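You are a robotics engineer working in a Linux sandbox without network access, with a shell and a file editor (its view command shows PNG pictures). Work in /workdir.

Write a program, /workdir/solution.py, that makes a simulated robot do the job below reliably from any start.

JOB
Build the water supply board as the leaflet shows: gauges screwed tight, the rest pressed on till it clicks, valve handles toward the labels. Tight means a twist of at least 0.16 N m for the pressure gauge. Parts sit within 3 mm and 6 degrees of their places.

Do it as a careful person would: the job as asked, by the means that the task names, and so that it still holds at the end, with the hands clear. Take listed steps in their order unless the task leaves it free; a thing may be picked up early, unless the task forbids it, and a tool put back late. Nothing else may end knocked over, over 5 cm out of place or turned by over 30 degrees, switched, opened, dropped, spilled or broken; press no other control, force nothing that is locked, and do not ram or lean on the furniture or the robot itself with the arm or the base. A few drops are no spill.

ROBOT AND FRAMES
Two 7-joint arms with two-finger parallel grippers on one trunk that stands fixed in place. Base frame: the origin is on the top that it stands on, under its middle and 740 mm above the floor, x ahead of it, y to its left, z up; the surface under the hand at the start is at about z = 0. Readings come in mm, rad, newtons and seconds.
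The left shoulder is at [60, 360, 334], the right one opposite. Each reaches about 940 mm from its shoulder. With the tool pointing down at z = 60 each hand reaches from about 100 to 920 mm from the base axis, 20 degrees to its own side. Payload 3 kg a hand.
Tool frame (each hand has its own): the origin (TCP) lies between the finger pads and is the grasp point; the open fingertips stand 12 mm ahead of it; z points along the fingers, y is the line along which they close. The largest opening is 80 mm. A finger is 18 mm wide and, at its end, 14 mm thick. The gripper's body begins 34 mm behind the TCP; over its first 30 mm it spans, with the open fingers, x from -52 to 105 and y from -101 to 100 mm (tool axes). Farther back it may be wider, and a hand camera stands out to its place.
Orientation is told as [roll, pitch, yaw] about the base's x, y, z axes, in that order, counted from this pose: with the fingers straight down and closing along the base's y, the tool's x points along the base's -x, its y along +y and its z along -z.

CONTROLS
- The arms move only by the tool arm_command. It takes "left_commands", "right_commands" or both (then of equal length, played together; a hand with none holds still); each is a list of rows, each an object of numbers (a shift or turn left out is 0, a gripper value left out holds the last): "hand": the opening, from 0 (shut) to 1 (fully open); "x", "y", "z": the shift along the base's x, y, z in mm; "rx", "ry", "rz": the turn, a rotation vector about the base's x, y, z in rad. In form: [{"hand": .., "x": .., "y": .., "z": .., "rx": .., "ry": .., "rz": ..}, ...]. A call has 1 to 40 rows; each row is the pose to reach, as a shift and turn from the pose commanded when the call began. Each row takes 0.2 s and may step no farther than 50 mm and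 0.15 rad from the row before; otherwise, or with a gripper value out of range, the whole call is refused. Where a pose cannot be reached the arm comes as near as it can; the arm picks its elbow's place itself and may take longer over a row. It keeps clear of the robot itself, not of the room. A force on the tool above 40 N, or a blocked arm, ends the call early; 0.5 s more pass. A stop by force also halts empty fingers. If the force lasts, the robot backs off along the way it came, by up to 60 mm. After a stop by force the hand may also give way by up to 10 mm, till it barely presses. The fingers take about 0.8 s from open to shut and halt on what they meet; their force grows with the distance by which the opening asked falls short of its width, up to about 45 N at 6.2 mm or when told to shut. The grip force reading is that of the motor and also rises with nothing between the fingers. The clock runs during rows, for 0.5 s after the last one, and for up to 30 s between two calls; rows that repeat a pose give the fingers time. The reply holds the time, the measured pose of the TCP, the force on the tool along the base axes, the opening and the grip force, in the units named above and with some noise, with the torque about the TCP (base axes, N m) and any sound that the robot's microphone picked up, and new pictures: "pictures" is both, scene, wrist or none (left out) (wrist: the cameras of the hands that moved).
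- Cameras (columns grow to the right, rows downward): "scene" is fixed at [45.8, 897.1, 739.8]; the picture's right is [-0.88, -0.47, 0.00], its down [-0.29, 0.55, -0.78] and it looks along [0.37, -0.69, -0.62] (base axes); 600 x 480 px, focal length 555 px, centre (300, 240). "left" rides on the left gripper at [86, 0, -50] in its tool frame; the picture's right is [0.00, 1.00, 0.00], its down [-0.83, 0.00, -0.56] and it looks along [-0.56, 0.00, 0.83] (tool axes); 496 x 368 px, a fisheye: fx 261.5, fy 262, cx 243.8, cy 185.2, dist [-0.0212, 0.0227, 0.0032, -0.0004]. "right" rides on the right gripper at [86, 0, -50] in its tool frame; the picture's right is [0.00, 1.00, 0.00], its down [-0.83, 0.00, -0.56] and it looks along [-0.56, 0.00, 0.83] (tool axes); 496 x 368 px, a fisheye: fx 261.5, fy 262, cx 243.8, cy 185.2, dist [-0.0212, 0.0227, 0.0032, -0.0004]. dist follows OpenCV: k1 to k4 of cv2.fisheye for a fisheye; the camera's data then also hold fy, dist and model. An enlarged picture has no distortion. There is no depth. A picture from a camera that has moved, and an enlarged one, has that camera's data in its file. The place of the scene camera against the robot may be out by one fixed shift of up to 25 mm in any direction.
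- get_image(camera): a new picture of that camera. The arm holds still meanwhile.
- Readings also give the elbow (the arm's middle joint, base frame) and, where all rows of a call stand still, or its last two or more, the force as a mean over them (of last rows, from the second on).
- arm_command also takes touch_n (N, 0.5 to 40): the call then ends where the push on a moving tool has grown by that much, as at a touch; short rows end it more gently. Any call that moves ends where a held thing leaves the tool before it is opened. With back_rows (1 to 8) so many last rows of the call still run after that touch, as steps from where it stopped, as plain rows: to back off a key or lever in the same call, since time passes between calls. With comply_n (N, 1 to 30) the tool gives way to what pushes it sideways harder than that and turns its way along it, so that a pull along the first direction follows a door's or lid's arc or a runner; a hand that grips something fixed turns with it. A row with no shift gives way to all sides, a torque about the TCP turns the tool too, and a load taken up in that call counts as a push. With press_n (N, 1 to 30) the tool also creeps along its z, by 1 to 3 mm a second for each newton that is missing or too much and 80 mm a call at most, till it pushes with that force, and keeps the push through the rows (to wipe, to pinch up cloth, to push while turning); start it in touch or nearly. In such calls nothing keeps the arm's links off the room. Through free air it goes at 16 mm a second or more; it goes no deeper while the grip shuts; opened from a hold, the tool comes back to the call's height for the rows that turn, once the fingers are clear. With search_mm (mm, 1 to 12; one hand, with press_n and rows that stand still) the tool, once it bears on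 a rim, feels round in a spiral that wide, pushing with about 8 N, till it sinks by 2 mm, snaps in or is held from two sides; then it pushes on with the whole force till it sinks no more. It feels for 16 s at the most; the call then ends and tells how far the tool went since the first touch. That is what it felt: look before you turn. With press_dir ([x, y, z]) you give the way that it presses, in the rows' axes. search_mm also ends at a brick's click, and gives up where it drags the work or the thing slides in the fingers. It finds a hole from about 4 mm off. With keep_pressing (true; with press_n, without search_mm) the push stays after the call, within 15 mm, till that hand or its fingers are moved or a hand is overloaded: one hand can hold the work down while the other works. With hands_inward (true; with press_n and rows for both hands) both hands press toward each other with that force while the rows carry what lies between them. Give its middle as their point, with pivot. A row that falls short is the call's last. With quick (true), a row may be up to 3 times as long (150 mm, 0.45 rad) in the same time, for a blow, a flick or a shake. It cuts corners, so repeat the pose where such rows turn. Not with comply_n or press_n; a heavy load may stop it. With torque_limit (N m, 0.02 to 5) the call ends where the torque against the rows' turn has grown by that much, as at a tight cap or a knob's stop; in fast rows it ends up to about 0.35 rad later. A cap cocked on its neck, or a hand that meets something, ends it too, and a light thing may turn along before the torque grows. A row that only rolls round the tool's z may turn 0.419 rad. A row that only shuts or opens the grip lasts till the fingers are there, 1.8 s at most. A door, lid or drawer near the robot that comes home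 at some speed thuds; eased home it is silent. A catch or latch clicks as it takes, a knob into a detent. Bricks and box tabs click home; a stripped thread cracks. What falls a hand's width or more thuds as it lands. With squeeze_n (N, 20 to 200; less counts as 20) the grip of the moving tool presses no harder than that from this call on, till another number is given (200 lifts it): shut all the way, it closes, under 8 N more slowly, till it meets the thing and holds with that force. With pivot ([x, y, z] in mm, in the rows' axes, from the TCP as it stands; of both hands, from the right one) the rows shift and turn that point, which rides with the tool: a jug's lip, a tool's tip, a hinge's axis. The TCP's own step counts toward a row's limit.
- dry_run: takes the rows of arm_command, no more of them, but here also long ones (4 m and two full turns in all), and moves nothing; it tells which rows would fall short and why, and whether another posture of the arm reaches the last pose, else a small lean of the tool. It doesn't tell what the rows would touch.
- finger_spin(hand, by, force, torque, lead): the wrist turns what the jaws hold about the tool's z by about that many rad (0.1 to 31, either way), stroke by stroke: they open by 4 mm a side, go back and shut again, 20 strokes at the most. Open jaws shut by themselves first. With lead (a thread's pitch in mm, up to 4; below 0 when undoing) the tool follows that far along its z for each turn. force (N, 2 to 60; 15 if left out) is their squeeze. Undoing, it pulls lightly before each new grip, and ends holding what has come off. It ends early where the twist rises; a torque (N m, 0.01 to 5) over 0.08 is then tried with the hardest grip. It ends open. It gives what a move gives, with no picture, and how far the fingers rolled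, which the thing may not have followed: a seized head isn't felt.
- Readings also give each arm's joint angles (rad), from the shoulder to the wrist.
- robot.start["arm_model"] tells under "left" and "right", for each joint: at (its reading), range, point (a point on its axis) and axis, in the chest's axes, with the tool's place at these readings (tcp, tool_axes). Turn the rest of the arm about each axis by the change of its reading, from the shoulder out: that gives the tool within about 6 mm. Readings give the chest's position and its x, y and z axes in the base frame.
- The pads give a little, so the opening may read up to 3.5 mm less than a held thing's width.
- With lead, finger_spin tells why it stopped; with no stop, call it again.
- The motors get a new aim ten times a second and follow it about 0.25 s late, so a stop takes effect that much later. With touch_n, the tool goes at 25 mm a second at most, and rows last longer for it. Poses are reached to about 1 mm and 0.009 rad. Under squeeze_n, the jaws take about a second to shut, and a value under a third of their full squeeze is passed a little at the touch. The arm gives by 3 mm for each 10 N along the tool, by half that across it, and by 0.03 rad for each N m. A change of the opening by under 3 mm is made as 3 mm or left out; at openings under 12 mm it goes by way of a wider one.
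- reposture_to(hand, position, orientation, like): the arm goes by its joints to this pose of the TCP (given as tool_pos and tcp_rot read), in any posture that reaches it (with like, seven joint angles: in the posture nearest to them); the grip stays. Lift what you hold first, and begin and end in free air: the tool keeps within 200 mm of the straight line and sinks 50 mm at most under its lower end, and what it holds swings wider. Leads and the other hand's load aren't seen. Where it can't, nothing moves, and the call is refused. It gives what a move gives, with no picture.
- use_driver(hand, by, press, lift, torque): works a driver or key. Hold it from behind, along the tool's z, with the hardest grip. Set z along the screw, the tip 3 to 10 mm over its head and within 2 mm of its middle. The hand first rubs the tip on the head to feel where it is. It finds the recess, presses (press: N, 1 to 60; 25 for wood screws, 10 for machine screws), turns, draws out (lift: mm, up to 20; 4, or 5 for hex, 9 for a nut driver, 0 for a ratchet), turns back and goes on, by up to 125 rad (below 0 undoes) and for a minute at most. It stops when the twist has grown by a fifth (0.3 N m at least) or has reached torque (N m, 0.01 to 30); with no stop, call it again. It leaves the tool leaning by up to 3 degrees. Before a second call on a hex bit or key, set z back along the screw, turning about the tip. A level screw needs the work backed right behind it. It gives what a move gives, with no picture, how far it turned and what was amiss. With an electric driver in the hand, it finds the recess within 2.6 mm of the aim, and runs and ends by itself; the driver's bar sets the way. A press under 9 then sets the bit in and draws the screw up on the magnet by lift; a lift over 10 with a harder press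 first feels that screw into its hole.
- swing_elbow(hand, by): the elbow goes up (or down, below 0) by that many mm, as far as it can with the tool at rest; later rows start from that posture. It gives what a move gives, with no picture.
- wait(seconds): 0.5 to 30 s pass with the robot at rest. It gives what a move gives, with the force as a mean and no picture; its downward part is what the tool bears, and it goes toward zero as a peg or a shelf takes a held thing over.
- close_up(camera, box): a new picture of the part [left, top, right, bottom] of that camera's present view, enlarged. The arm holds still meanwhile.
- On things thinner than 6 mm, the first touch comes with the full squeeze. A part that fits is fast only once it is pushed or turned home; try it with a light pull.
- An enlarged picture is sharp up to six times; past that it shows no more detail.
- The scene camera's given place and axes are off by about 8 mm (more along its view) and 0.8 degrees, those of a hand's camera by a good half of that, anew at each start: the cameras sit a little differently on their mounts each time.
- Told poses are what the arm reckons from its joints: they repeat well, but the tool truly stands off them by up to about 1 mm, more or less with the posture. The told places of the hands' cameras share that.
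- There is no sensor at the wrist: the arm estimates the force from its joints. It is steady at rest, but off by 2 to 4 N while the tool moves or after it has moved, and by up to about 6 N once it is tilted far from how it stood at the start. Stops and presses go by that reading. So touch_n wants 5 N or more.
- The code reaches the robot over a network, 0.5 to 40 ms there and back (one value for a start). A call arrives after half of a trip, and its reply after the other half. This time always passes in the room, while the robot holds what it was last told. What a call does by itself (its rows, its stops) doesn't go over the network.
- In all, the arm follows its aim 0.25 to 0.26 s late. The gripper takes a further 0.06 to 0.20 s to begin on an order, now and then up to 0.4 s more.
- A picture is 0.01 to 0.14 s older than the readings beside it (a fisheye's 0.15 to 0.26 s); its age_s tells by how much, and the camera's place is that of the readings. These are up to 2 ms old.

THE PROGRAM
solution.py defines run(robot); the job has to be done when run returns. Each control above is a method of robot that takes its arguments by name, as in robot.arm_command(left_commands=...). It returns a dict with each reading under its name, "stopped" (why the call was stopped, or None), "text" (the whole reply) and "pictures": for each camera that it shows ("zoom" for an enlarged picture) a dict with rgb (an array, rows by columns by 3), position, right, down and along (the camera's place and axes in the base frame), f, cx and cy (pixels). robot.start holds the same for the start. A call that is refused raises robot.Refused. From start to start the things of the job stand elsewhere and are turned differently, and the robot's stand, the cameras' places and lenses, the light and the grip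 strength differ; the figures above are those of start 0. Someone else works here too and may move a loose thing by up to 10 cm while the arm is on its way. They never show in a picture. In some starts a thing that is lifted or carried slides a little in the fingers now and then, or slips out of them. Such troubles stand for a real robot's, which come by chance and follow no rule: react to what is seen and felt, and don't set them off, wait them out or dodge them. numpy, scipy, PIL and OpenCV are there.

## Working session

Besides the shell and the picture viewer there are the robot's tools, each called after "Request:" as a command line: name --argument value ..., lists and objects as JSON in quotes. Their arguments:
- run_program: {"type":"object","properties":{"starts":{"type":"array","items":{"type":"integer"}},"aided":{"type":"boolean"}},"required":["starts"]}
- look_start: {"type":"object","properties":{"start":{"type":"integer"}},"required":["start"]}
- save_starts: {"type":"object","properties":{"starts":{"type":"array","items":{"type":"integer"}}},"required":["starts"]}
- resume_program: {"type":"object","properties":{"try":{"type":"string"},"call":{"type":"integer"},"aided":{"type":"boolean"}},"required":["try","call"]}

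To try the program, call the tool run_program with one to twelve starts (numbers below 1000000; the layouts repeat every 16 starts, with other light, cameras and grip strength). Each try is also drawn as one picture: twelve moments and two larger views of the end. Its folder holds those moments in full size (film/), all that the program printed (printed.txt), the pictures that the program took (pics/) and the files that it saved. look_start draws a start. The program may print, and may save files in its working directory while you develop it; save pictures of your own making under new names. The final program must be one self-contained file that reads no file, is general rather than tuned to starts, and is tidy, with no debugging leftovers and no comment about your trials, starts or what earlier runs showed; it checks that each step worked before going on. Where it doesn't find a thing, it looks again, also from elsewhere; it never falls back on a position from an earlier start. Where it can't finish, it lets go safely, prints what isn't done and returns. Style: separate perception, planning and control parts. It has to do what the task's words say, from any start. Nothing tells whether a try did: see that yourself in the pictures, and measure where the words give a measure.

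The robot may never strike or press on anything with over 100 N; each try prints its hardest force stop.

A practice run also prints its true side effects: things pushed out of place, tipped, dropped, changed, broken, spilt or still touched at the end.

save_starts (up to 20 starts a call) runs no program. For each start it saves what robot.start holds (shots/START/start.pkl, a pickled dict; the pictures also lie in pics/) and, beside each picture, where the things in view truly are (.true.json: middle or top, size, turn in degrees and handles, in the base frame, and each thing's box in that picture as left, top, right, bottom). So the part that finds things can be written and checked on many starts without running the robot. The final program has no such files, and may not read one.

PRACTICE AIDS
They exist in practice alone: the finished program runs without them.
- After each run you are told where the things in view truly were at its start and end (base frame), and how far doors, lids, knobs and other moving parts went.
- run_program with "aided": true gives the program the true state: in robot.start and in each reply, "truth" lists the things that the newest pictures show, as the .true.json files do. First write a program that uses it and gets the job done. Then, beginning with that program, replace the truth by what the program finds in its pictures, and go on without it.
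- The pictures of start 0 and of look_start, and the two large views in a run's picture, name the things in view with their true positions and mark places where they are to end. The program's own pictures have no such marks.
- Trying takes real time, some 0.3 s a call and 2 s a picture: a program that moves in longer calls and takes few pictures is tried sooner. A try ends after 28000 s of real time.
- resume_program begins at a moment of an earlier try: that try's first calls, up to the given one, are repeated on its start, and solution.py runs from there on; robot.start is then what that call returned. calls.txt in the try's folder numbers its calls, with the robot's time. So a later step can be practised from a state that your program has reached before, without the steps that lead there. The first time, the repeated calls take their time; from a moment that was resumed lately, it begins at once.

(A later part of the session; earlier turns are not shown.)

```bash
cd /workdir; head -300 src/60_job.py
```

```text
# ======================================================================================================
# The job
# ======================================================================================================

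class Crew:
    """The two arms at the bench: one works while the other keeps out of the way."""

    def __init__(self, robot):
        self.rig = Rig(robot)
        self.arms, self.bench = self.rig.arms, None

    def space(self, arm):
        other = self.arms[OTHER[arm.hand]]
        if self.bench is None:
            return Space(arm.hand, NOTHING, other.joints, floor=360)
        obstacles = self.bench.obstacles() + (other.part.body if other.load else NOTHING)
        space = Space(arm.hand, obstacles, other.joints, self.bench.lane())
        return space.carrying(arm.load, arm.grasp) if arm.load else space

    def travel(self, arm, posture):
        return arm.travel(self.space(arm), posture)

    def park(self, arm):
        while joint_distance(arm.joints, PARKED) > 0.2 and not self.travel(arm, PARKED):
            if not arm.step_back():
                raise Setback(f'the {arm.hand} arm found no way to its rest')
        arm.trail.clear()

    def rest(self):
        for arm in self.arms.values():
            self.park(arm)

    def use(self, hand):
        self.park(self.arms[OTHER[hand]])
        return self.arms[hand]

    def can_start(self, arm, way):
        """Brings an arm to the start of a way. Returns whether it is there and can follow the way."""
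        return self.travel(arm, way.posture) and arm.can_follow(way.poses[1:])

    def come_down(self, arm, ways):
        """Brings an arm over the end of the first way that it can follow. Returns that end, or None."""
        for way in itertools.islice(ways, 6):
            if self.can_start(arm, way):
                arm.way = way
                arm.move(way.poses[1])
                return way.poses[2]
        return None


class Scout:
    """Looks about, and keeps what is known of the bench up to date."""

    def __init__(self, crew):
        self.crew, self.pitches = crew, itertools.cycle((210, 210, 170))

    @property
    def bench(self):
        return self.crew.bench

    def scenery(self):
        return self.bench.furniture() if self.bench else NOTHING

    def aim(self, arm, points, distance, earlier=(), blockers=NOTHING, **limits):
        """Brings the arm's camera to where it sees the points. Returns whether it could."""
        other = self.crew.arms[OTHER[arm.hand]]
        blockers += self.scenery() + TRUNK + arm_body(other.hand, other.joints)
        posture = plan_look(self.crew.space(arm), arm.joints, points, distance, blockers,
                            [view.eye for view in earlier], **limits)
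        arm.open(80)
        return posture is not None and self.crew.travel(arm, posture)

    def get_bearings(self):
        """Finds the board, and learns from its labels how the cameras really sit."""
        for arm in self.crew.arms.values():
            arm.rise_to(max(430, arm.pose[2, 3]))
        for hand, (x, y) in itertools.product(HANDS, ((330, 0), (400, 200), (400, -200))):
            arm = self.crew.use(hand)
            if not self.aim(arm, np.array([(x, y, 0.0)]), 530, elevations=(72, 86)):
                continue
            board = find_board(arm.picture())
            if board is None:
                continue
            self.crew.bench = Bench(board)
            views = [view for hand in HANDS for view in self.view_labels(self.crew.use(hand))]
            self.bench.board, scores = calibrate(board, views)
            if np.median(scores) > 0.6:
                return
            self.crew.bench = None
        raise Setback('the board was not found')

    def view_labels(self, arm):
        side, views = SIDE[arm.hand], []
        for y, distance, azimuth in ((0, 400, 180), (110, 210, 180), (-100, 210, 180), (-100, 210, 270),
                                     (0, 400, 270), (110, 210, 90), (0, 380, 90), (0, 210, 30)):
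            centre = carry(self.bench.board, (-40, side * y, BOARD_TOP))
            if self.aim(arm, centre[None], distance, azimuths=[side * azimuth + k for k in (0, -20, 20)]):
                views.append(arm.close_up(centre, 0.68 * distance))
        return views

    def search(self, near=None):
        """Looks for the parts that are missing: near a point first, then all over the bench."""
        for around in ([] if near is None else [near]) + [None]:
            if any(map(self.bench.missing, KINDS_OF_PART)):
                self.survey(around)

    def survey(self, around):
        """Looks over the bench, or over all near a point, square by square and from two sides."""
        bench, pitch = self.bench, next(self.pitches)
        tiles = [Tile(centre + BOARD_TOP * UP, pitch / 2, bench.furniture() + TRUNK)
                 for centre in bench.grid(pitch, pitch / 2) if around is None or np.abs(centre - around)[:2].max() < 250]
        for hand in HANDS:
            for tile in sorted(tiles, key=lambda tile: -SIDE[hand] * tile.centre[1]):
                for _ in range(3 if SIDE[hand] * tile.centre[1] > -60 else 0):
                    if tile.is_seen() or not self.aim(self.crew.use(hand), tile.unseen(), 2 * pitch, tile.views,
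                                                      elevations=(62, 78)):
                        break
                    arm = self.crew.arms[hand]
                    sight = arm.sight(self.scenery())
                    for other in tiles:
                        if other is tile or other.gains_by(sight):
                            other.add(arm.close_up(other.centre, other.half + 60, self.scenery()))
        self.interpret([tile for tile in tiles if tile.views], around is None)

    def interpret(self, tiles, is_whole):
        """Brings the list of loose parts up to date from the tiles of a survey."""
        if not tiles:
            return
        bench = self.bench
        bench.loose = [part for part in bench.loose
                       if not (part.kind in FITTINGS and any(tile.holds(part.centre) for tile in tiles))]
        views = [view for tile in tiles for view in tile.views]
        centres = np.array([tile.centre for tile in tiles])
        middle = (centres.min(0) + centres.max(0)) / 2
        overview = Patch(middle, np.abs(centres - middle).max() + 200, 5, views, bench.things()).merge()
        if is_whole:
            found = find_pegboard(overview, views, BOARD_BASE.moved(bench.board) + bench.furniture())
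            bench.pegboard = NOTHING if found is None else PEGBOARD.moved(found)
        bench.loose += find_parts(overview, views, bench.things(), filter(bench.missing, HEADERS.values()))
        for tile in tiles:
            bench.loose += tile.parts(views, bench.things(), FITTINGS)

    def examine(self, part, hand):
        """Looks at a loose part and its neighbours from close by. Returns the part as it is now known."""
        bench, kind = self.bench, part.kind
        tile = Tile(part.centre, kind.radius + 45, NOTHING)
        standing = sum((other.body for other in bench.fitted.values()), NOTHING)
        for hand, distance in itertools.product((hand, OTHER[hand]), (210, 210, 310)):
            if len(tile.views) < 2:
                arm = self.crew.use(hand)
                if self.aim(arm, carry(part.pose, kind.samples), distance + kind.radius, tile.views, standing):
                    tile.add(arm.close_up(tile.centre, tile.half + 45, self.scenery()))
        if not tile.views:
            return part
        kinds = FITTINGS if kind in FITTINGS else [kind]
        bench.loose = [other for other in bench.loose if not (other.kind in kinds and tile.holds(other.centre))]
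        found = tile.parts(tile.views, bench.things(), kinds)
        bench.loose += found
        alike = [other for other in found if other.kind is kind]
        if not alike:
            raise Setback(f'the {kind.name} is no longer where it was', part.centre)
        return min(alike, key=lambda other: np.linalg.norm(other.centre - part.centre))

    def recheck(self, arm, part):
        """Takes a last look at a loose part from just over it."""
        view = arm.close_up(part.centre, part.kind.radius + 15, self.scenery())
        T, score = fit_pose(part.kind.body, part.pose, [view], self.bench.things([part]).near(part.centre, 200),
                            (3, 3, 0.3, 0.001, 0.001, 0.1), (4, 3, 2, 1.2))
        if score < 0.25:
            raise Setback(f'the {part.kind.name} has moved', part.centre)
        part.pose = T

    def check_grip(self, arm, *helpers):
        """Sees how the part really lies in a hand. Returns that hand's view of it."""
        part = arm.part
        views = [each.close_up(part.centre, part.kind.radius + 25) for each in (arm, *helpers)]
        T, score = fit_held(part, arm.pose, views, self.bench.things().near(part.centre, 100))
        if score > 0.25:
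            arm.grasp = replace(arm.grasp, local=inverse(T) @ arm.pose)
        return views[0], score > 0.25

    def sight_seat(self, arm, place):
        """The pose that the held part is to get, as the hand's camera sees it from just over the place."""
        view, is_sure = self.check_grip(arm)
        if not is_sure:
            raise Setback(f'the {place.kind.name} sits badly in the {arm.hand} hand')
        seat = find_seat(self.bench, place, view, arm.part.body)
        return seat @ turn(UP, heading((inverse(seat) @ arm.part.pose)[:3, 0])) if place.kind.is_round else seat

    def inspect(self, arm, place):
        """The pose of a place as the hand's camera sees it, and that of the part on it or None."""
        part = self.bench.fitted[place]
        view = arm.close_up(part.centre, part.kind.radius + 25)
        seat = find_seat(self.bench, place, view)
        T, score = fit_pose(part.kind.body, seat, [view], self.bench.things([part]).near(part.centre, 200),
                            (0.4, 0.4, 5, 1e-4, 1e-4, 1e-4 if part.kind.is_round else 0.2), (8, 5, 3, 2, 1.2))
        return seat, T if score > 0.22 else None


class Handler:
    """Picks parts up, passes them from hand to hand and puts them down."""

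    def __init__(self, crew, scout):
        self.crew, self.scout, self.bench, self.tried = crew, scout, crew.bench, []

    def picks(self, part, finals=None):
        """Ways to pick a part up: those first that haven't been tried."""
        spare = []
        for pick in plan_picks(part, self.bench.obstacles([part]), finals):
            times = sum(map(pick.resembles, self.tried))
            if times == 0:
                yield pick
            elif times == 1:
                spare.append(pick)
        yield from spare

    def fetch(self, place):
        """Gets a part for the place into a hand, held so that it can be fitted. Returns that arm."""
        finals = seating_grasps(self.bench, place)
        for _ in range(5):
            part = self.scout.examine(*self.choose(place.kind, finals))
            arm = self.pick_up(self.picks(part, finals))
            if arm:
                return arm if arm.grasp.upright else self.hand_over(arm, finals[OTHER[arm.hand]])
            self.make_room(part)
        raise Setback(f'no {place.kind.name} could be gripped')

    def choose(self, kind, finals):
        """The part to take next, and the hand to look at it with. Those near the board go while there is room."""
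        finished = self.bench.finished()

        def rank(part):
            failures = sum(np.linalg.norm(pick.part.centre - part.centre) < 25 for pick in self.tried)
            return failures, finished.distance(part.centre, 2000)

        parts = sorted((part for part in self.bench.loose if part.kind is kind), key=rank)
        if not parts:
            raise Setback(f'no {kind.name} was found')
        pick = next((pick for part in parts for pick in self.picks(part, finals)), None)
        return (pick.part, pick.hand) if pick else (parts[0], nearer_hand(parts[0].centre))

    def pick_up(self, picks):
        """Lifts a part in the first of these ways that an arm can follow. Returns that arm, or None."""
        for pick in itertools.islice(picks, 6):
            self.tried.append(pick)
            arm, part = self.crew.use(pick.hand), pick.part
            arm.open(pick.grasp.opening)
            if self.crew.come_down(arm, [pick.way]) is not None:
                self.scout.recheck(arm, part)
                arm.move(above(pick.grasp.tool(part), 38))
                arm.take(part, pick.grasp)
                self.bench.loose.remove(part)
                arm.leave()
                return arm
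        return None

    def hand_over(self, giver, finals):
        """Passes the part to the other hand, which takes it from above. Returns that arm."""
        crew, taker = self.crew, self.crew.arms[OTHER[giver.hand]]
        taker.open(finals[0].opening)
        for meeting in itertools.islice(plan_meetings(self.bench, giver.hand, giver.grasp, finals, giver.joints), 8):
            if crew.can_start(giver, meeting.giving) and crew.can_start(taker, meeting.taking):
                break
            crew.park(taker)
        else:
            raise Setback('the hands found no way to meet')
        grasp, stand_off = meeting.grasp, taker.pose
        try:
            taker.move(taker.pose @ shift(z=20))
            self.scout.check_grip(giver, taker)
            if not taking_grasps([grasp], giver.grasp, 0.3):
                raise Setback(f'the {giver.load.name} has shifted too far to be passed on')
            taker.move(giver.part.pose @ grasp.local @ shift(z=-38))
            taker.take(giver.part, grasp)
        except Setback:
            taker.move(taker.pose @ shift(z=-min(40.0, taker.short_of(stand_off))), stand_off)
            raise
        try:
            giver.open(giver.grasp.opening)
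        finally:
            giver.move(giver.pose @ STAND_OFF)
        crew.park(giver)
        return taker

    def put_down(self, arm):
        """Lays the held part on a free spot from where it can be taken well."""
        bench, kind = self.bench, arm.load
        self.crew.use(arm.hand)
        self.scout.check_grip(arm)
        finals = seating_grasps(bench, next(p for p in PLACES if p.kind is kind and p not in bench.fitted))
        ways = plan_put_downs(bench, self.crew.space(arm), kind, arm.grasp, arm.pose[:3, 3], finals)
        T = self.crew.come_down(arm, ways)
        if T is None:
            raise Setback(f'there was no room to put the {kind.name} down')
        if arm.feel(shift(z=-8) @ T) > 13:
            arm.feel(shift(z=-8) @ T, 12)
        bench.loose.append(arm.part)
        arm.open(arm.grasp.opening)
```

```bash
cd /workdir; tail -n +301 src/60_job.py; cat dev/hooks.py dev/t_j1.py dev/mk.sh
```

```text
        arm.leave()

    def make_room(self, part):
        """Moves a part that can't be taken as it lies to a free spot, or else one of its neighbours."""
        for other in sorted(self.bench.loose, key=lambda other: np.linalg.norm(other.centre - part.centre)):
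            if other.body.distance(part.centre, 200) < 130 and any(self.picks(other)):
                arm = self.pick_up(self.picks(part if other is part else self.examined(other)))
                if arm:
                    return self.put_down(arm)
                break
        raise Setback(f'the {part.kind.name} could not be gripped', part.centre)

    def examined(self, part):
        return self.scout.examine(part, nearer_hand(part.centre))

    def clear_board(self):
        """Moves aside the fittings that would be in the way, or out of reach, once the board is full."""
        for _ in range(8):
            part = next((part for part in self.bench.loose
                         if gets_shut_in(self.bench, part) and any(self.picks(part))), None)
            if part is None:
                return
            part = self.examined(part)
            if gets_shut_in(self.bench, part):
                self.make_room(part)


class Fitter:
    """Fits the parts, and makes good what goes wrong."""

    def __init__(self, crew, scout):
        self.crew, self.scout, self.bench = crew, scout, crew.bench
        self.handler, self.fast, self.done = Handler(crew, scout), set(), set()
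        self.old_clicks, self.turned = 0, {}

    def build(self):
        for step in STEPS:
            self.persist(self.handler.clear_board, 3)
            for place in step:
                if place.kind not in FITTINGS or HEADER_PLACES[place.row] in self.done:
                    self.persist(lambda: self.fit(place), 8)

    def persist(self, task, attempts):
        """Tries a task again after each setback, once the hands are free and all parts are accounted for."""
        trouble = None
        for _ in range(attempts):
            try:
                self.free_hands()
                if trouble:
                    self.scout.search(trouble.where)
                return task()
            except Setback as setback:
                print(f'Setback: {setback}.')
                trouble = setback

    def free_hands(self):
        for arm in self.crew.arms.values():
            arm.leave()
        for arm in self.crew.arms.values():
            if arm.load:
                self.handler.put_down(arm)

    def has_clicked(self):
        return self.crew.rig.clicks > self.old_clicks

    def fit(self, place):
        """Puts a part on its place, unless one is there, and works on it till it is seen to be right."""
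        arm = self.come_back(place) if place in self.bench.fitted else self.put_on(place)
        for _ in range(4):
            seat, found = self.scout.inspect(arm, place)
            if place.kind is not GAUGE and self.has_clicked():
                self.fast.add(place)
            if found is None and place not in self.fast:
                del self.bench.fitted[place]
                raise Setback(f'the {place.name} did not stay in its place', seat[:3, 3])
            askew = 0.0 if found is None else difference(seat, found)[1][2]
            if abs(askew) > 3.5 * DEG and place.kind in VALVES.values():
                self.straighten(arm, place, seat, askew)
            elif place in self.fast:
                self.done.add(place)
                return arm.leave()
            elif place.kind is GAUGE:
                self.screw_in(arm, place, found)
            else:
                self.push_home(arm, place, seat)
            arm.rise_to(arm.way.poses[1][2, 3])
        raise Setback(f'the {place.name} is not yet as it should be')

    def come_over(self, arm, grasp, place):
        ways = plan_seatings(self.bench, self.crew.space(arm), grasp, place, arm.joints)
        return self.crew.come_down(arm, sorted(ways, key=lambda way: way.cost)) is not None

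    def come_back(self, place):
        """Brings an empty hand over a part that is on its place. Returns that arm."""
        for hand, grasps in seating_grasps(self.bench, place).items():
            if grasps:
                arm = self.crew.use(hand)
                arm.grasp = max(grasps, key=lambda grasp: grasp.merit)
                arm.open(arm.grasp.opening)
                if self.come_over(arm, arm.grasp, place):
                    return arm
        raise Setback(f'no arm could get back to the {place.name}')

    def put_on(self, place):
        """Fetches a part, presses it on its place as far as the grip allows and lets go. Returns the arm."""
        arm = self.handler.fetch(place)
        if not self.come_over(arm, arm.grasp, place):
            raise Setback(f'the {arm.hand} arm could not bring the {place.name} to its place')
        self.old_clicks = self.crew.rig.clicks
        try:
            self.set_on(arm, place)
            if not self.has_clicked():
                arm.press(8 if place.kind is GAUGE else 22, 2)
            arm.ease()
            arm.open(arm.grasp.opening)
        finally:
            if not arm.load:
                self.bench.fitted[place] = Part(place.kind, self.bench.seat(place))
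        arm.rise_to(arm.way.poses[1][2, 3])
        return arm

    def set_on(self, arm, place):
        for _ in range(3):
            T = self.line_up(arm, place)
            if self.enter_port(arm, T) if place.kind is GAUGE else self.slide_on(arm, place, T):
                return
            arm.rise_to(T[2, 3] + 45)
        raise Setback(f'the {place.name} would not go on')

    def line_up(self, arm, place):
        """Brings the held part just over its place. Returns the tool pose at which it will be home."""
        for _ in range(3):
            T = self.scout.sight_seat(arm, place) @ arm.grasp.local
            move, rotation = difference(above(T), arm.pose)
            arm.move(above(T))
            if np.linalg.norm(move) < 3 and np.linalg.norm(rotation) < 2 * DEG:
                break
        return T

    def slide_on(self, arm, place, T):
        """Lowers the held part toward the tool pose T. Returns whether it came near that."""
        depth = place.rim - place.seat[2, 3]
        arm.move(shift(z=depth + 8) @ T)
        arm.feel(shift(z=-2) @ T)
        if arm.pose[2, 3] - T[2, 3] > depth - 6:
            arm.press(12, 1, search_mm=5)
            arm.ease()
            arm.feel(shift(z=T[2, 3] - 2 - arm.pose[2, 3]) @ arm.pose)
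        return arm.pose[2, 3] - T[2, 3] < 7 or self.has_clicked()

    def enter_port(self, arm, T):
        """Touches a port's rim with the held gauge, and then lowers it in. Returns whether it went below the rim."""
        beside = T @ shift(y=5)
        arm.move(shift(z=16) @ beside)
        arm.feel(beside)
        rim = arm.pose[2, 3]
        arm.rise_to(rim + 3)
        arm.move(shift(z=rim + 3 - T[2, 3]) @ T)
        arm.feel(T)
        if arm.pose[2, 3] > rim - 2:
            arm.press(10, 1, search_mm=5)
            arm.ease()
        return arm.pose[2, 3] < rim - 2

    def push_home(self, arm, place, seat):
        """Presses on a part with the fingertips, harder each time, till it clicks."""
        kind = place.kind
        top = pose(carry(seat, (*kind.upright[0][:2], kind.height + FINGERTIP)), arm.pose[:3, :3])
        arm.move(shift(z=10) @ top)
        arm.shut()
        arm.feel(shift(z=-3) @ top)
        for depth in (0, 3, 5, 7, 9):
            if not self.has_clicked():
                arm.press(30, 2)
                if depth:
                    arm.shove(depth)
                arm.ease()
        arm.move(shift(z=10) @ top)
        arm.open(arm.grasp.opening)

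    def grip_on_place(self, arm, place, T):
        """Grips the part that stands at this pose from straight above."""
        part = Part(place.kind, T)
        tool = pose(carry(T, arm.grasp.point), axes_from(-UP, arm.pose[:3, 0]))
        arm.move(shift(z=30) @ tool)
        arm.take(part, replace(arm.grasp, local=inverse(T) @ tool, width=place.kind.upright[1]))
        arm.load = None

    def straighten(self, arm, place, seat, askew):
        self.grip_on_place(arm, place, seat)
        arm.twist(-askew, 0.4)
        arm.open(arm.grasp.opening)

    def screw_in(self, arm, place, T):
        """Screws a gauge that stands in its port tight. One that binds too early is taken out again."""
        self.grip_on_place(arm, place, T)
        arm.press(8, 1.6)
        turned, is_tight = arm.screw(30, GAUGE_TORQUE)
        self.turned[place] = self.turned.get(place, 0) + turned
        if is_tight and self.turned[place] > GAUGE_TURNS:
            self.fast.add(place)
        elif is_tight:
            arm.screw(-self.turned.pop(place) - 2 * np.pi, 2 * GAUGE_TORQUE)
            arm.shut()
            arm.load = GAUGE
            del self.bench.fitted[place]
            raise Setback(f'the {place.name} bound before it was home')
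        arm.open(arm.grasp.opening)


def run(robot):
    done = set()
    crew = Crew(robot)
    try:
        scout = Scout(crew)
        scout.get_bearings()
        scout.search()
        fitter = Fitter(crew, scout)
        done = fitter.done
        fitter.build()
        fitter.persist(crew.rest, 3)
        for arm in crew.arms.values():
            if arm.load:
                arm.let_go()
    except Setback as setback:
        print(f'Gave up: {setback}.')
    left = [place.name for place in PLACES if place not in done]
    print(f'Not done: {", ".join(left)}.' if left else 'The water supply board is built.')


# ---- development hooks ----
import pickle as _pk, time as _tm, functools as _ft, traceback as _tb
np.set_printoptions(precision=1,suppress=True,linewidth=200)
_LOG=[]; _CALLS=[]; _FITS=[]; _T0=_tm.time(); _S={'t':0,'n':0,'truth':None,'depth':0}
_F=open('log.txt','w')
_KINDS={'hot ball valve':VALVES['red'],'cold ball valve':VALVES['blue'],'brass end stop':STOP,'pressure gauge':GAUGE,'hot water header':HEADERS['red'],'cold water header':HEADERS['blue']}
def _say(*a): print('%4d %5.0f %5.0f'%(_S['n'],_S['t'],_tm.time()-_T0),' '*_S['depth'],*a,file=_F,flush=True)
_print=print
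def print(*a,**k):
    if 'file' not in k: _say('PRINT',*a)
    _print(*a,**k)
_call=Rig.call
def _logged(self,control,**a):
    class R:
        Refused=self.robot.Refused
    robot=self.robot
    def f(**a):
        try: r=getattr(robot,control)(**a)
        except robot.Refused as e:
            _CALLS.append((_S['n'],control,a,None)); _say('[refused]',control,str(e)[:200],np.round(a.get('like',[]),2).tolist()); raise
        _S['n']+=1; _CALLS.append((_S['n'],control,a,{k:v for k,v in r.items() if k not in('pictures','text','truth')}))
        _S['t']=r.get('time_s',_S['t'])
        if control in('get_image','close_up'):
            pic=list(r['pictures'].values())[0]; _S['truth']=r.get('truth')
            _LOG.append(dict(pic=pic,cam=a['camera'],tag=control,n=_S['n'],state={k:v for k,v in {**self.readings,**r}.items() if k.startswith(('left_','right_'))},truth=r.get('truth')))
            pic['index']=len(_LOG)-1
        else:
            odd=[f'{k}: {str(v)[:130]}' for k,v in r.items() if 'short' in k or 'reach' in k or k=='heard' or (k=='stopped' and v)]
            if control=='finger_spin' or 'search_mm' in a: odd.append(' | '.join(l for l in r['text'].split('\n') if not l.startswith(('left_','right_','chest','time')))[:400])
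            if odd: _say('[%s]'%control,*odd)
        return r
    setattr(R,control,staticmethod(f)); self.robot=R
    try: return _call(self,control,**a)
    finally: self.robot=robot
Rig.call=_logged
_vinit=View.__init__
def _vi(self,picture,*a,**k):
    _vinit(self,picture,*a,**k); self.index=picture.get('index')
View.__init__=_vi
def _tilt(T): return angle_between(T[:3,2],UP)/DEG
def _vs_truth(p):
    ts=[t for t in _S['truth'] or [] if _KINDS.get(t['name']) is p.kind]
    if not ts: return ''
    t=min(ts,key=lambda t:np.linalg.norm(p.centre-t['centre']))
    return f"err{p.centre-t['centre']} tilt {_tilt(p.pose):.0f}/{t['tilt']}"+(f" turn {t.get('yaw')}" if p.kind in VALVES.values() and t['tilt']<20 else '')
def _d(x):
    if isinstance(x,Part): return f'<{x.kind.name} {x.centre.round().astype(int).tolist()} t{_tilt(x.pose):.0f}>'
    if isinstance(x,Arm): return x.hand
    if isinstance(x,(Place,Kind)): return x.name
    if isinstance(x,Grasp): return f"{'UP' if x.upright else 'side'} w{x.width:.0f}+{x.spare:.0f} at{x.local[:3,3]} m{x.merit:.1f}"+(' SKEW' if x.skew else '')
    if isinstance(x,np.ndarray): return str(x[:3,3])+f't{min(_tilt(x),180-_tilt(x)):.0f}' if x.shape==(4,4) else str(x) if x.size<8 else ''
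    if isinstance(x,(float,np.floating)): return f'{x:.2f}'
    if isinstance(x,tuple): return '('+' '.join(map(_d,x))+')'
    if isinstance(x,list) and x and isinstance(x[0],float): return str(np.array(x))
    if isinstance(x,(str,int,bool,np.bool_)) or x is None: return str(x)
    return ''
def _trace(cls,name,after=None,enter=True):
    f=getattr(cls,name)
    @_ft.wraps(f)
    def g(self,*a,**k):
        head=' '.join(filter(None,[name,_d(self),*map(_d,a),*[f'{n}={_d(v)}' for n,v in k.items()]]))
        if enter: _say(head)
        _S['depth']+=1
        try: r=f(self,*a,**k)
        except Setback as e:
            _S['depth']-=1
            if not hasattr(e,'told'): e.told=True; _say(head,'!!',e)
            raise
        _S['depth']-=1
        if after or not enter: _say('=' if enter else head+' =',_d(r),after(self,r,*a) if after else '')
        return r
    setattr(cls,name,g)
def _state(arm,*a): return f"at {arm.pose[:3,3]} F{arm.reading('force')} w{arm.opening:.1f}"
for _n in ('take','feel','press','shove','ease','screw','shut','twist','let_go'): _trace(Arm,_n,_state,False)
for _n in ('fetch','pick_up','hand_over','put_down','make_room','clear_board'): _trace(Handler,_n)
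for _n in ('fit','set_on','push_home','screw_in','straighten','come_back'): _trace(Fitter,_n)
_trace(Scout,'get_bearings',lambda s,r:f'{s.bench.board[:3,3]} {heading(s.bench.board[:3,0])/DEG:.2f}')
_trace(Scout,'survey',lambda s,r,*a:' '.join(map(_d,s.bench.loose)))
_trace(Scout,'examine',lambda s,r,*a:_vs_truth(r)+f' c{r.certainty:.2f}')
_trace(Scout,'recheck',lambda s,r,arm,p:_vs_truth(p)+' '+_S['fit'],False)
_trace(Scout,'check_grip',lambda s,r,arm,*a:_d(arm.grasp)+' '+_vs_truth(arm.part)+' '+_S['fit'],False)
_trace(Scout,'sight_seat',lambda s,r,arm,pl:f"off{(r-s.bench.seat(pl))[:3,3]} "+_S['fit'],False)
_trace(Scout,'inspect',lambda s,r,arm,pl:_vs_truth(Part(pl.kind,r[0]))+' '+_S['fit'],False)
_swing=Arm.swing
def _sw(self,a,b):
    r=_swing(self,a,b)
    if not r and _CALLS[-1][3] is not None: _say('swing left its line',self.hand,self.joints,a,b)
    return r
Arm.swing=_sw
_travel=Arm.travel
def _tr(self,space,goal):
    r=_travel(self,space,goal)
    if not r: _say('travel failed',self.hand,self.joints,goal)
    return r
Arm.travel=_tr
_fit_pose=fit_pose
def fit_pose(body,T,views,others,spread,*a,**k):
    import sys
    r=_fit_pose(body,T,views,others,spread,*a,**k); who=sys._getframe(1).f_code.co_name
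    if who in('recheck','find_seat','inspect'): _note(who,body,T,views,others,r)
    return r
_fit_held=fit_held
def fit_held(part,tool,views,others,*a,**k):
    r=_fit_held(part,tool,views,others,*a,**k); _note('held',part.kind.body,part.pose,views,others,r,tool=tool); return r
def _plain(b): return [(s.colour,s.corners,s.frame,s.half,s.is_round) for s in b.solids]
def _note(who,body,T,views,others,r,**more):
    c=body.centres.mean(0); rot=difference(T,r[0])[1]/DEG
    _S['fit']=f'#{len(_FITS)} s{r[1]:.2f} d{carry(r[0],c)-carry(T,c)} r{rot}'
    _FITS.append(dict(who=who,body=_plain(body),T=T,T1=r[0],score=r[1],others=_plain(others),views=[(v.index,v.calibration.offset.copy(),v.calibration.cast,_plain(v.cover)) for v in views],**more))
_interpret=Scout.interpret
def _int(self,tiles,*a):
    _SURVEYS.append(dict(board=self.bench.board,tiles=[(t.centre,[v.index for v in t.views]) for t in tiles],cal={h:(x.calibration.offset,x.calibration.cast) for h,x in self.crew.arms.items()}))
    return _interpret(self,tiles,*a)
_SURVEYS=[]; Scout.interpret=_int
_fit=Fitter.fit
def _snap(self,place):
    b=self.bench
    _SNAPS.append(dict(n=_S['n'],place=PLACES.index(place),board=b.board,peg=_plain(b.pegboard),loose=[(p.kind.name,p.pose) for p in b.loose],fitted={PLACES.index(k):p.pose for k,p in b.fitted.items()},done=[PLACES.index(p) for p in self.done],cal={h:(x.calibration.offset,x.calibration.cast) for h,x in self.crew.arms.items()}))
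    _pk.dump(_SNAPS,open('snaps.pkl','wb'))
    return _fit(self,place)
_SNAPS=[]; Fitter.fit=_snap
_run=run
def run(robot):
    try: _run(robot)
    except Exception: _say(_tb.format_exc()); raise
    finally:
        for e in _LOG: e['pic']=dict(e['pic'],rgb=cv2.imencode('.png',np.ascontiguousarray(e['pic']['rgb']))[1])
        _pk.dump(dict(log=_LOG,calls=_CALLS,fits=_FITS,surveys=_SURVEYS),open('job.pkl','wb'))
# the whole job's decisions, offline, with ideal arms
import sys; argv=sys.argv; __name__='x'
exec(open('/workdir/dev/t_g1.py').read())
class FArm:
    def __init__(s,h): s.hand=h; s.load=None; s.joints=HOME; s.pose=np.eye(4)
    def leave(s): pass
    def open(s,w): s.load=None
    def feel(s,T,f=8): s.pose=shift(z=8)@T; print('        put at',s.part.centre.round()); return 8
    part=Arm.part
class FCrew:
    def __init__(s,bench): s.bench=bench; s.arms={h:FArm(h) for h in HANDS}
    def use(s,h): return s.arms[h]
    def space(s,arm): return Space(arm.hand,s.bench.obstacles(),PARKED,s.bench.lane()).carrying(arm.load,arm.grasp)
    def come_down(s,arm,ways):
        w=next(iter(ways),None); return w and w.poses[2]
class FScout:
    def examine(s,p,h): return p
    def check_grip(s,*a): pass
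    def search(s,*a): pass
def pick_up(self,picks):
    pk=next(picks,None)
    if not pk: return None
    self.tried.append(pk); arm=self.crew.arms[pk.hand]; arm.load,arm.grasp=pk.part.kind,replace(pk.grasp,skew=0,spare=12); arm.pose=pk.way.poses[0]; arm.joints=pk.way.posture
    self.bench.loose.remove(pk.part); print('     pick',pk.part.kind.name,pk.part.centre.round().astype(int)[:2],gdesc(pk)); return arm
def hand_over(self,giver,finals):
    mt=next(plan_meetings(self.bench,giver.hand,giver.grasp,finals,giver.joints),None)
    if not mt: raise Setback('no meeting')
    t=self.crew.arms[OTHER[giver.hand]]; t.load,t.grasp=giver.load,mt.grasp; giver.load=None; t.joints=mt.taking.posture; return t
def fit(self,place):
    arm=self.handler.fetch(place); ways=list(plan_seatings(self.bench,self.crew.space(arm),arm.grasp,place,arm.joints))
    if not ways: raise Setback('no seating')
    w=min(ways,key=lambda w:w.cost); print(f'  {place.name} {arm.hand} cost {w.cost:.1f} t {time.process_time()-T0:.0f}',flush=True)
    arm.load=None; self.bench.fitted[place]=Part(place.kind,self.bench.seat(place)); self.done.add(place)
Handler.pick_up=pick_up; Handler.hand_over=hand_over; Fitter.fit=fit
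_p=Fitter.persist; Fitter.persist=lambda s,t,n:_p(s,t,min(n,2))
for s in map(int,argv[1:]):
    bench=bench_of(s); print('start',s,bench.board[:2,3].round()); T0=time.process_time()
    bench.loose=[p for p in bench.loose if not (s==2 and np.linalg.norm(p.centre[:2]-(313,50))<5)]
    f=Fitter(FCrew(bench),FScout()); f.build(); print('start',s,'done',len(f.done),'t',round(time.process_time()-T0),flush=True)
#!/bin/bash
cd /workdir; cat src/*.py dev/hooks.py "$@" > solution.py; python -m py_compile solution.py && wc -l solution.py
```

```bash
cd /workdir; bash dev/mk.sh; python -m pyflakes solution.py 2>&1 | head; cat dev/t_g1.py dev/prof.py; cat dev/lg.py; export OMP_NUM_THREADS=1 OPENBLAS_NUM_THREADS=1; (nohup python dev/prof.py 200 dev/t_j1.py 14 > my/p14.txt 2>&1 &)
```

```text
2496 solution.py
python3.13: No module named pyflakes
exec(open('/workdir/dev/lib.py').read()); exec(open('/workdir/dev/sv.py').read())
BYNAME={k.name:k for k in KINDS.values()}
def bench_of(s):
    import os
    f=f'my/board{s}.pkl'
    if not os.path.exists(f): pickle.dump(load_survey(s)[0].board,open(f,'wb'))
    bench=Bench(pickle.load(open(f,'rb'))); inv=pickle.load(open(f'my/inv{s}.pkl','rb')); bench.pegboard=PEGBOARD.moved(inv[-1][1])
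    bench.loose=[Part(BYNAME[n],T) for n,T in inv[:-1]]; return bench
def gdesc(p):
    g=p.grasp; T=p.way.poses[-1]; e=(p.way.poses[0]-p.way.poses[1])[:3,3].round().astype(int).tolist()
    return f"{p.hand[0]} {'UP' if g.upright else 'side'} w{g.width:.0f}+{g.spare:.0f} at{g.local[:3,3].round().astype(int).tolist()} tilt{angle_between(T[:3,2],-UP)/DEG:.0f} m{g.merit:.1f}"+(' SKEW' if g.skew else '')+(f' e{e}' if e!=[0,0,65] else '')
if __name__=='__main__':
  for s in map(int,sys.argv[1:]):
    bench=bench_of(s); print('start',s,bench.board[:2,3].round()); T0=time.process_time()
    for place in PLACES:
            t0=time.process_time(); finals=seating_grasps(bench,place); t1=time.process_time()
            cands=sorted([p for p in bench.loose if p.kind is place.kind],key=lambda p:bench.finished().distance(p.centre[None],500)[0])
            for part in cands:
                pk=next(plan_picks(part,bench.obstacles([part]),finals),None)
                if pk: break
                a=next(plan_picks(part,bench.obstacles([part])),None)
                print('    ! no pick',part.kind.name,part.centre.round(),round(tilt_of(part.pose)),'any:',a and gdesc(a))
            t2=time.process_time(); m=''
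            bench.loose.remove(part)
            if pk and not pk.grasp.upright:
                mt=next(plan_meetings(bench,pk.hand,pk.grasp,finals[OTHER[pk.hand]],pk.way.posture),None)
                m='! NO MEETING' if mt is None else f"meet{mt.giving.poses[0][:3,3].round().astype(int).tolist()} x{abs(pk.grasp.local[:3,1]@mt.grasp.local[:3,1]):.2f} m{mt.grasp.merit:.1f}"
            print(f"  {place.kind.name:11s} {len(finals['left']):2d}/{len(finals['right']):2d}",part.centre.round().astype(int)[:2],gdesc(pk) if pk else '! NONE',m,f'{t1-t0:.1f} {t2-t1:.1f} {time.process_time()-t2:.1f}',flush=True)
            bench.fitted[place]=Part(place.kind,bench.seat(place))
import sys,cProfile,pstats,signal
sec=int(sys.argv[1]); sys.argv=sys.argv[2:]
def h(*a): raise KeyboardInterrupt
signal.signal(signal.SIGALRM,h); signal.alarm(sec); p=cProfile.Profile(); G={'__name__':'__main__'}
try: p.runctx(compile(open(sys.argv[0]).read(),sys.argv[0],'exec'),G,G)
except KeyboardInterrupt: pass
st=pstats.Stats(p); rows=sorted(((v[3],v[2],v[0],k[2]) for k,v in st.stats.items() if '/src/' in k[0]),reverse=True)[:22]
print(' | '.join(f'{n} {c:.0f}/{t:.0f}s x{k}' for c,t,k,n in rows))
import sys,re,glob
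# lg.py run [from_call to_call]
d=sorted(glob.glob(f'/workdir/runs/{sys.argv[1]}*'))[-1]; a,b=(map(int,sys.argv[2:4]) if len(sys.argv)>3 else (0,10**9)); ref=0
for l in open(d+'/log.txt'):
    m=re.match(r' *(\d+) +(\d+) +(\d+)',l)
    if m and not a<=int(m[1])<=b: continue
    if 'every row is in reach' in l or 'changed by as much' in l or re.search(r'  (shut|ease) ',l) or re.search(r' take \w+ .* = None',l) and 0: continue
    if 'found no way there' in l: ref+=1; continue
    l=re.sub(r'stopped \((left|right) hand\): |\(the readings are from.*| = None','',l.rstrip()); l=re.sub(r'\[ +','[',l); l=re.sub(r'(?<=\S) +',' ',l[16:]) if m else l
    l=l.replace('. ',' ').replace('.]',']').replace(' ]',']').replace('-0 ','0 ').replace('-0]','0]').replace('right','R').replace('left','L')
    print((f'{m[1]} {m[3]}s' if m else '')+(f' ({ref} refused)' if ref else ''),l[:int(sys.argv[4]) if len(sys.argv)>4 else 190]); ref=0
```

Request:
run_program --starts '[1,3,5]' --aided true

```text
start 1: the program ran to its end; ended at 1712 s after 1035 calls; force stops 4, the hardest at 45 N; side effects: none; picture: runs/029_start1/film.png
truly, at the start (base frame, mm): cold water header middle [306.0, -447.0, 32.0], turned 2.0 degrees; hot water header middle [359.0, -379.0, 32.0], turned -5.0 degrees; pressure gauge middle [476.0, 48.0, 22.0], turned -18.0 degrees; pressure gauge middle [179.0, 29.0, 24.0], turned 95.0 degrees; cold ball valve middle [20.0, 190.0, 15.0], turned -143.0 degrees; cold ball valve middle [177.0, 283.0, 15.0], turned 149.0 degrees; cold ball valve middle [471.0, -101.0, 20.0], turned 172.0 degrees; hot ball valve middle [584.0, 221.0, 15.0], turned -8.0 degrees; hot ball valve middle [176.0, 134.0, 15.0], turned 70.0 degrees; brass end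 stop middle [442.0, 420.0, 12.0], turned 74.0 degrees; brass end stop middle [347.0, 171.0, 21.0], turned 39.0 degrees; brass end stop middle [432.0, 226.0, 21.0], turned 178.0 degrees; leaflet middle [635.0, -93.0, 193.0], turned -91.0 degrees; fitting pegboard middle [365.0, 240.0, 10.0], turned -90.0 degrees
truly, at the end (base frame, mm): cold water header middle [274.0, -105.0, 62.0], turned -90.0 degrees; hot water header middle [386.0, -105.0, 62.0], turned -90.0 degrees; pressure gauge middle [386.0, 13.0, 89.0], turned -61.0 degrees; pressure gauge middle [274.0, 13.0, 89.0], turned 131.0 degrees; cold ball valve middle [266.0, -237.0, 111.0], turned -91.0 degrees; cold ball valve middle [266.0, -57.0, 111.0], turned -89.0 degrees; cold ball valve middle [266.0, -177.0, 111.0], turned -88.0 degrees; hot ball valve middle [378.0, -177.0, 111.0], turned -89.0 degrees; hot ball valve middle [378.0, -57.0, 111.0], turned -90.0 degrees; brass end stop middle [274.0, -117.0, 88.0], turned -60.0 degrees; brass end stop middle [386.0, -117.0, 88.0], turned 149.0 degrees; brass end stop middle [386.0, -237.0, 88.0], turned 108.0 degrees
Setback: the right hand was held up.
Setback: the right hand was held up.
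The water supply board is built.

start 3: the program ran to its end; ended at 1469 s after 924 calls; force stops 5, the hardest at 41 N; side effects: none; picture: runs/029_start3/film.png
truly, at the start (base frame, mm): cold water header middle [308.0, -532.0, 32.0], turned -6.0 degrees; hot water header middle [479.0, -299.0, 32.0], turned 90.0 degrees; pressure gauge middle [424.0, 240.0, 31.0], turned 176.0 degrees; pressure gauge middle [480.0, 30.0, 22.0], turned -1.0 degrees; cold ball valve middle [468.0, 382.0, 15.0], turned 174.0 degrees; cold ball valve middle [154.0, 262.0, 15.0], turned 85.0 degrees; cold ball valve middle [492.0, 209.0, 24.0], turned -165.0 degrees; hot ball valve middle [443.0, 338.0, 17.0], turned 50.0 degrees; hot ball valve middle [176.0, 92.0, 15.0], turned 139.0 degrees; brass end stop middle [260.0, 287.0, 12.0], turned -68.0 degrees; brass end stop middle [311.0, 309.0, 21.0], turned 24.0 degrees; brass end stop middle [241.0, 331.0, 12.0], turned 58.0 degrees; leaflet middle [639.0, -105.0, 193.0], turned -90.0 degrees; fitting pegboard middle [421.0, 219.0, 10.0], turned -94.0 degrees
truly, at the end (base frame, mm): cold water header middle [274.0, -105.0, 62.0], turned -90.0 degrees; hot water header middle [386.0, -105.0, 62.0], turned -90.0 degrees; pressure gauge middle [386.0, 13.0, 89.0], turned 52.0 degrees; pressure gauge middle [274.0, 13.0, 89.0], turned -39.0 degrees; cold ball valve middle [266.0, -237.0, 111.0], turned -91.0 degrees; cold ball valve middle [266.0, -177.0, 111.0], turned -90.0 degrees; cold ball valve middle [266.0, -57.0, 111.0], turned -90.0 degrees; hot ball valve middle [378.0, -57.0, 111.0], turned -89.0 degrees; hot ball valve middle [378.0, -177.0, 111.0], turned -90.0 degrees; brass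 end stop middle [274.0, -117.0, 88.0], turned 123.0 degrees; brass end stop middle [386.0, -117.0, 88.0], turned 134.0 degrees; brass end stop middle [386.0, -237.0, 88.0], turned 6.0 degrees
Setback: the right hand was held up.
Setback: the end stop has moved.
Setback: the left arm could not bring the red valve on stub 1 of the red header to its place.
The water supply board is built.

start 5: the program ran to its end; ended at 1835 s after 1140 calls; force stops 0; side effects: none; picture: runs/029_start5/film.png
truly, at the start (base frame, mm): cold water header middle [388.0, -358.0, 32.0], turned -18.0 degrees; hot water header middle [303.0, -201.0, 32.0], turned -172.0 degrees; pressure gauge middle [151.0, 528.0, 22.0], turned 74.0 degrees; pressure gauge middle [473.0, 662.0, 24.0], turned 123.0 degrees; cold ball valve middle [132.0, 461.0, 15.0], turned -82.0 degrees; cold ball valve middle [350.0, 580.0, 15.0], turned -11.0 degrees; cold ball valve middle [433.0, 614.0, 15.0], turned 2.0 degrees; hot ball valve middle [328.0, 401.0, 25.0], turned -73.0 degrees; hot ball valve middle [376.0, 310.0, 29.0], turned -23.0 degrees; brass end stop middle [652.0, 360.0, 12.0], turned -91.0 degrees; brass end stop middle [541.0, 585.0, 12.0], turned -39.0 degrees; brass end stop middle [446.0, 409.0, 21.0], turned 134.0 degrees; leaflet middle [644.0, 103.0, 193.0], turned -90.0 degrees; fitting pegboard middle [334.0, 411.0, 10.0], turned -89.0 degrees
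truly, at the end (base frame, mm): cold water header middle [274.0, 95.0, 62.0], turned -90.0 degrees; hot water header middle [386.0, 95.0, 62.0], turned -90.0 degrees; pressure gauge middle [274.0, 213.0, 89.0], turned 108.0 degrees; pressure gauge middle [386.0, 213.0, 89.0], turned -159.0 degrees; cold ball valve middle [266.0, 143.0, 111.0], turned -89.0 degrees; cold ball valve middle [266.0, 23.0, 111.0], turned -91.0 degrees; cold ball valve middle [266.0, -37.0, 111.0], turned -91.0 degrees; hot ball valve middle [378.0, 23.0, 111.0], turned -88.0 degrees; hot ball valve middle [378.0, 143.0, 111.0], turned -90.0 degrees; brass end stop middle [274.0, 83.0, 88.0], turned -135.0 degrees; brass end stop middle [386.0, -37.0, 88.0], turned -115.0 degrees; brass end stop middle [386.0, 83.0, 88.0], turned -149.0 degrees
Setback: the blue header slipped out of the left hand.
Setback: the end stop slipped out of the left hand.
Setback: the end stop on stub 4 of the red header would not go on.
The water supply board is built.
```

```bash
cd /workdir; cat my/p14.txt | tail -30; for s in 1 3 5; do tail -1 runs/029_start$s/log.txt; ls -la --time-style=full-iso runs/029_start$s/log.txt; done
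```

```text
     pick red header [ 456 -359] r side w16+12 at[0, -12, 50] tilt0 m11.3 e[-90, 0, 65]
        put at [ 544. -615.   32.]
     pick red header [ 544 -615] r UP w16+12 at[0, -12, 49] tilt0 m21.8
  red header right cost 2.7 t 10
     pick blue header [ 457 -471] r UP w16+12 at[0, -12, 49] tilt0 m21.8
  blue header right cost 5.0 t 11
     pick end stop [105 106] l side w24+12 at[9, -2, 8] tilt15 m3.8 SKEW e[90, 0, 65]
  end stop on stub 2 of the red header right cost 2.8 t 16
     pick end stop [481 224] l side w24+12 at[7, 0, 5] tilt15 m9.3
  end stop on stub 4 of the red header right cost 3.7 t 19
     pick end stop [636 316] l side w24+12 at[5, -5, 5] tilt15 m9.0
  end stop on stub 2 of the blue header right cost 4.7 t 21
     pick gauge [306 417] l UP w48+12 at[0, 0, 35] tilt0 m21.8 e[0, 0, 40]
  gauge on the red header left cost 3.0 t 23
     pick gauge [589 161] l side w48+12 at[-1, 2, 30] tilt30 m9.8 e[64, 64, 65]
        put at [636. 316.  22.]
     pick gauge [636 316] l UP w48+12 at[0, 0, 35] tilt0 m21.8
  gauge on the blue header left cost 2.7 t 25
     pick red valve [189 100] r side w24+12 at[0, 7, 8] tilt5 m7.0
  red valve on stub 1 of the red header left cost 4.8 t 30
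     pick red valve [306 299] r side w24+12 at[1, 3, 14] tilt4 m11.0
  red valve on stub 3 of the red header left cost 2.7 t 33
     pick blue valve [318 130] r side w24+12 at[0, 3, 12] tilt9 m10.5
  blue valve on stub 1 of the blue header left cost 2.8 t 37
     pick blue valve [331 217] r side w24+12 at[0, 3, 15] tilt6 m9.5
  blue valve on stub 3 of the blue header left cost 5.1 t 40
     pick blue valve [ 12 192] l side w9+12 at[35, -15, 36] tilt46 m-0.7 SKEW
        put at [682. 404.  15.]
     pick blue valve [682 404] l side w24+12 at[1, -3, 14] tilt4 m11.0
build 199/0s x1 | persist 199/0s x15 | <lambda> 188/0s x12 | fetch 186/0s x12 | plan_picks 171/0s x122 | make_room 131/0s x5 | put_down 116/0s x5 | plan_put_downs 114/0s x9 | free_grasps 110/1s x7205 | clearance 102/2s x101257 | hand_room 95/1s x50058 | distance 88/49s x219318 | serves 62/1s x86007 | <lambda> 62/0s x36410 | <genexpr> 61/0s x108281 | taking_grasps 59/1s x12069 | picks 54/0s x75 | reach 50/1s x10186 | plan_way_down 44/0s x8113 | candidate_grasps 30/0s x210 | cramped_grasps 26/3s x2389 | room 26/5s x5294
1023  1712  1660  PRINT The water supply board is built.
-rw-r--r-- 1 agent agent 48127 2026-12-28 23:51:59.863179948 +0000 runs/029_start1/log.txt
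 924  1469  1419  PRINT The water supply board is built.
-rw-r--r-- 1 agent agent 39258 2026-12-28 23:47:59.143190758 +0000 runs/029_start3/log.txt
1140  1835  1790  PRINT The water supply board is built.
-rw-r--r-- 1 agent agent 46708 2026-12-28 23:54:09.607174121 +0000 runs/029_start5/log.txt
```

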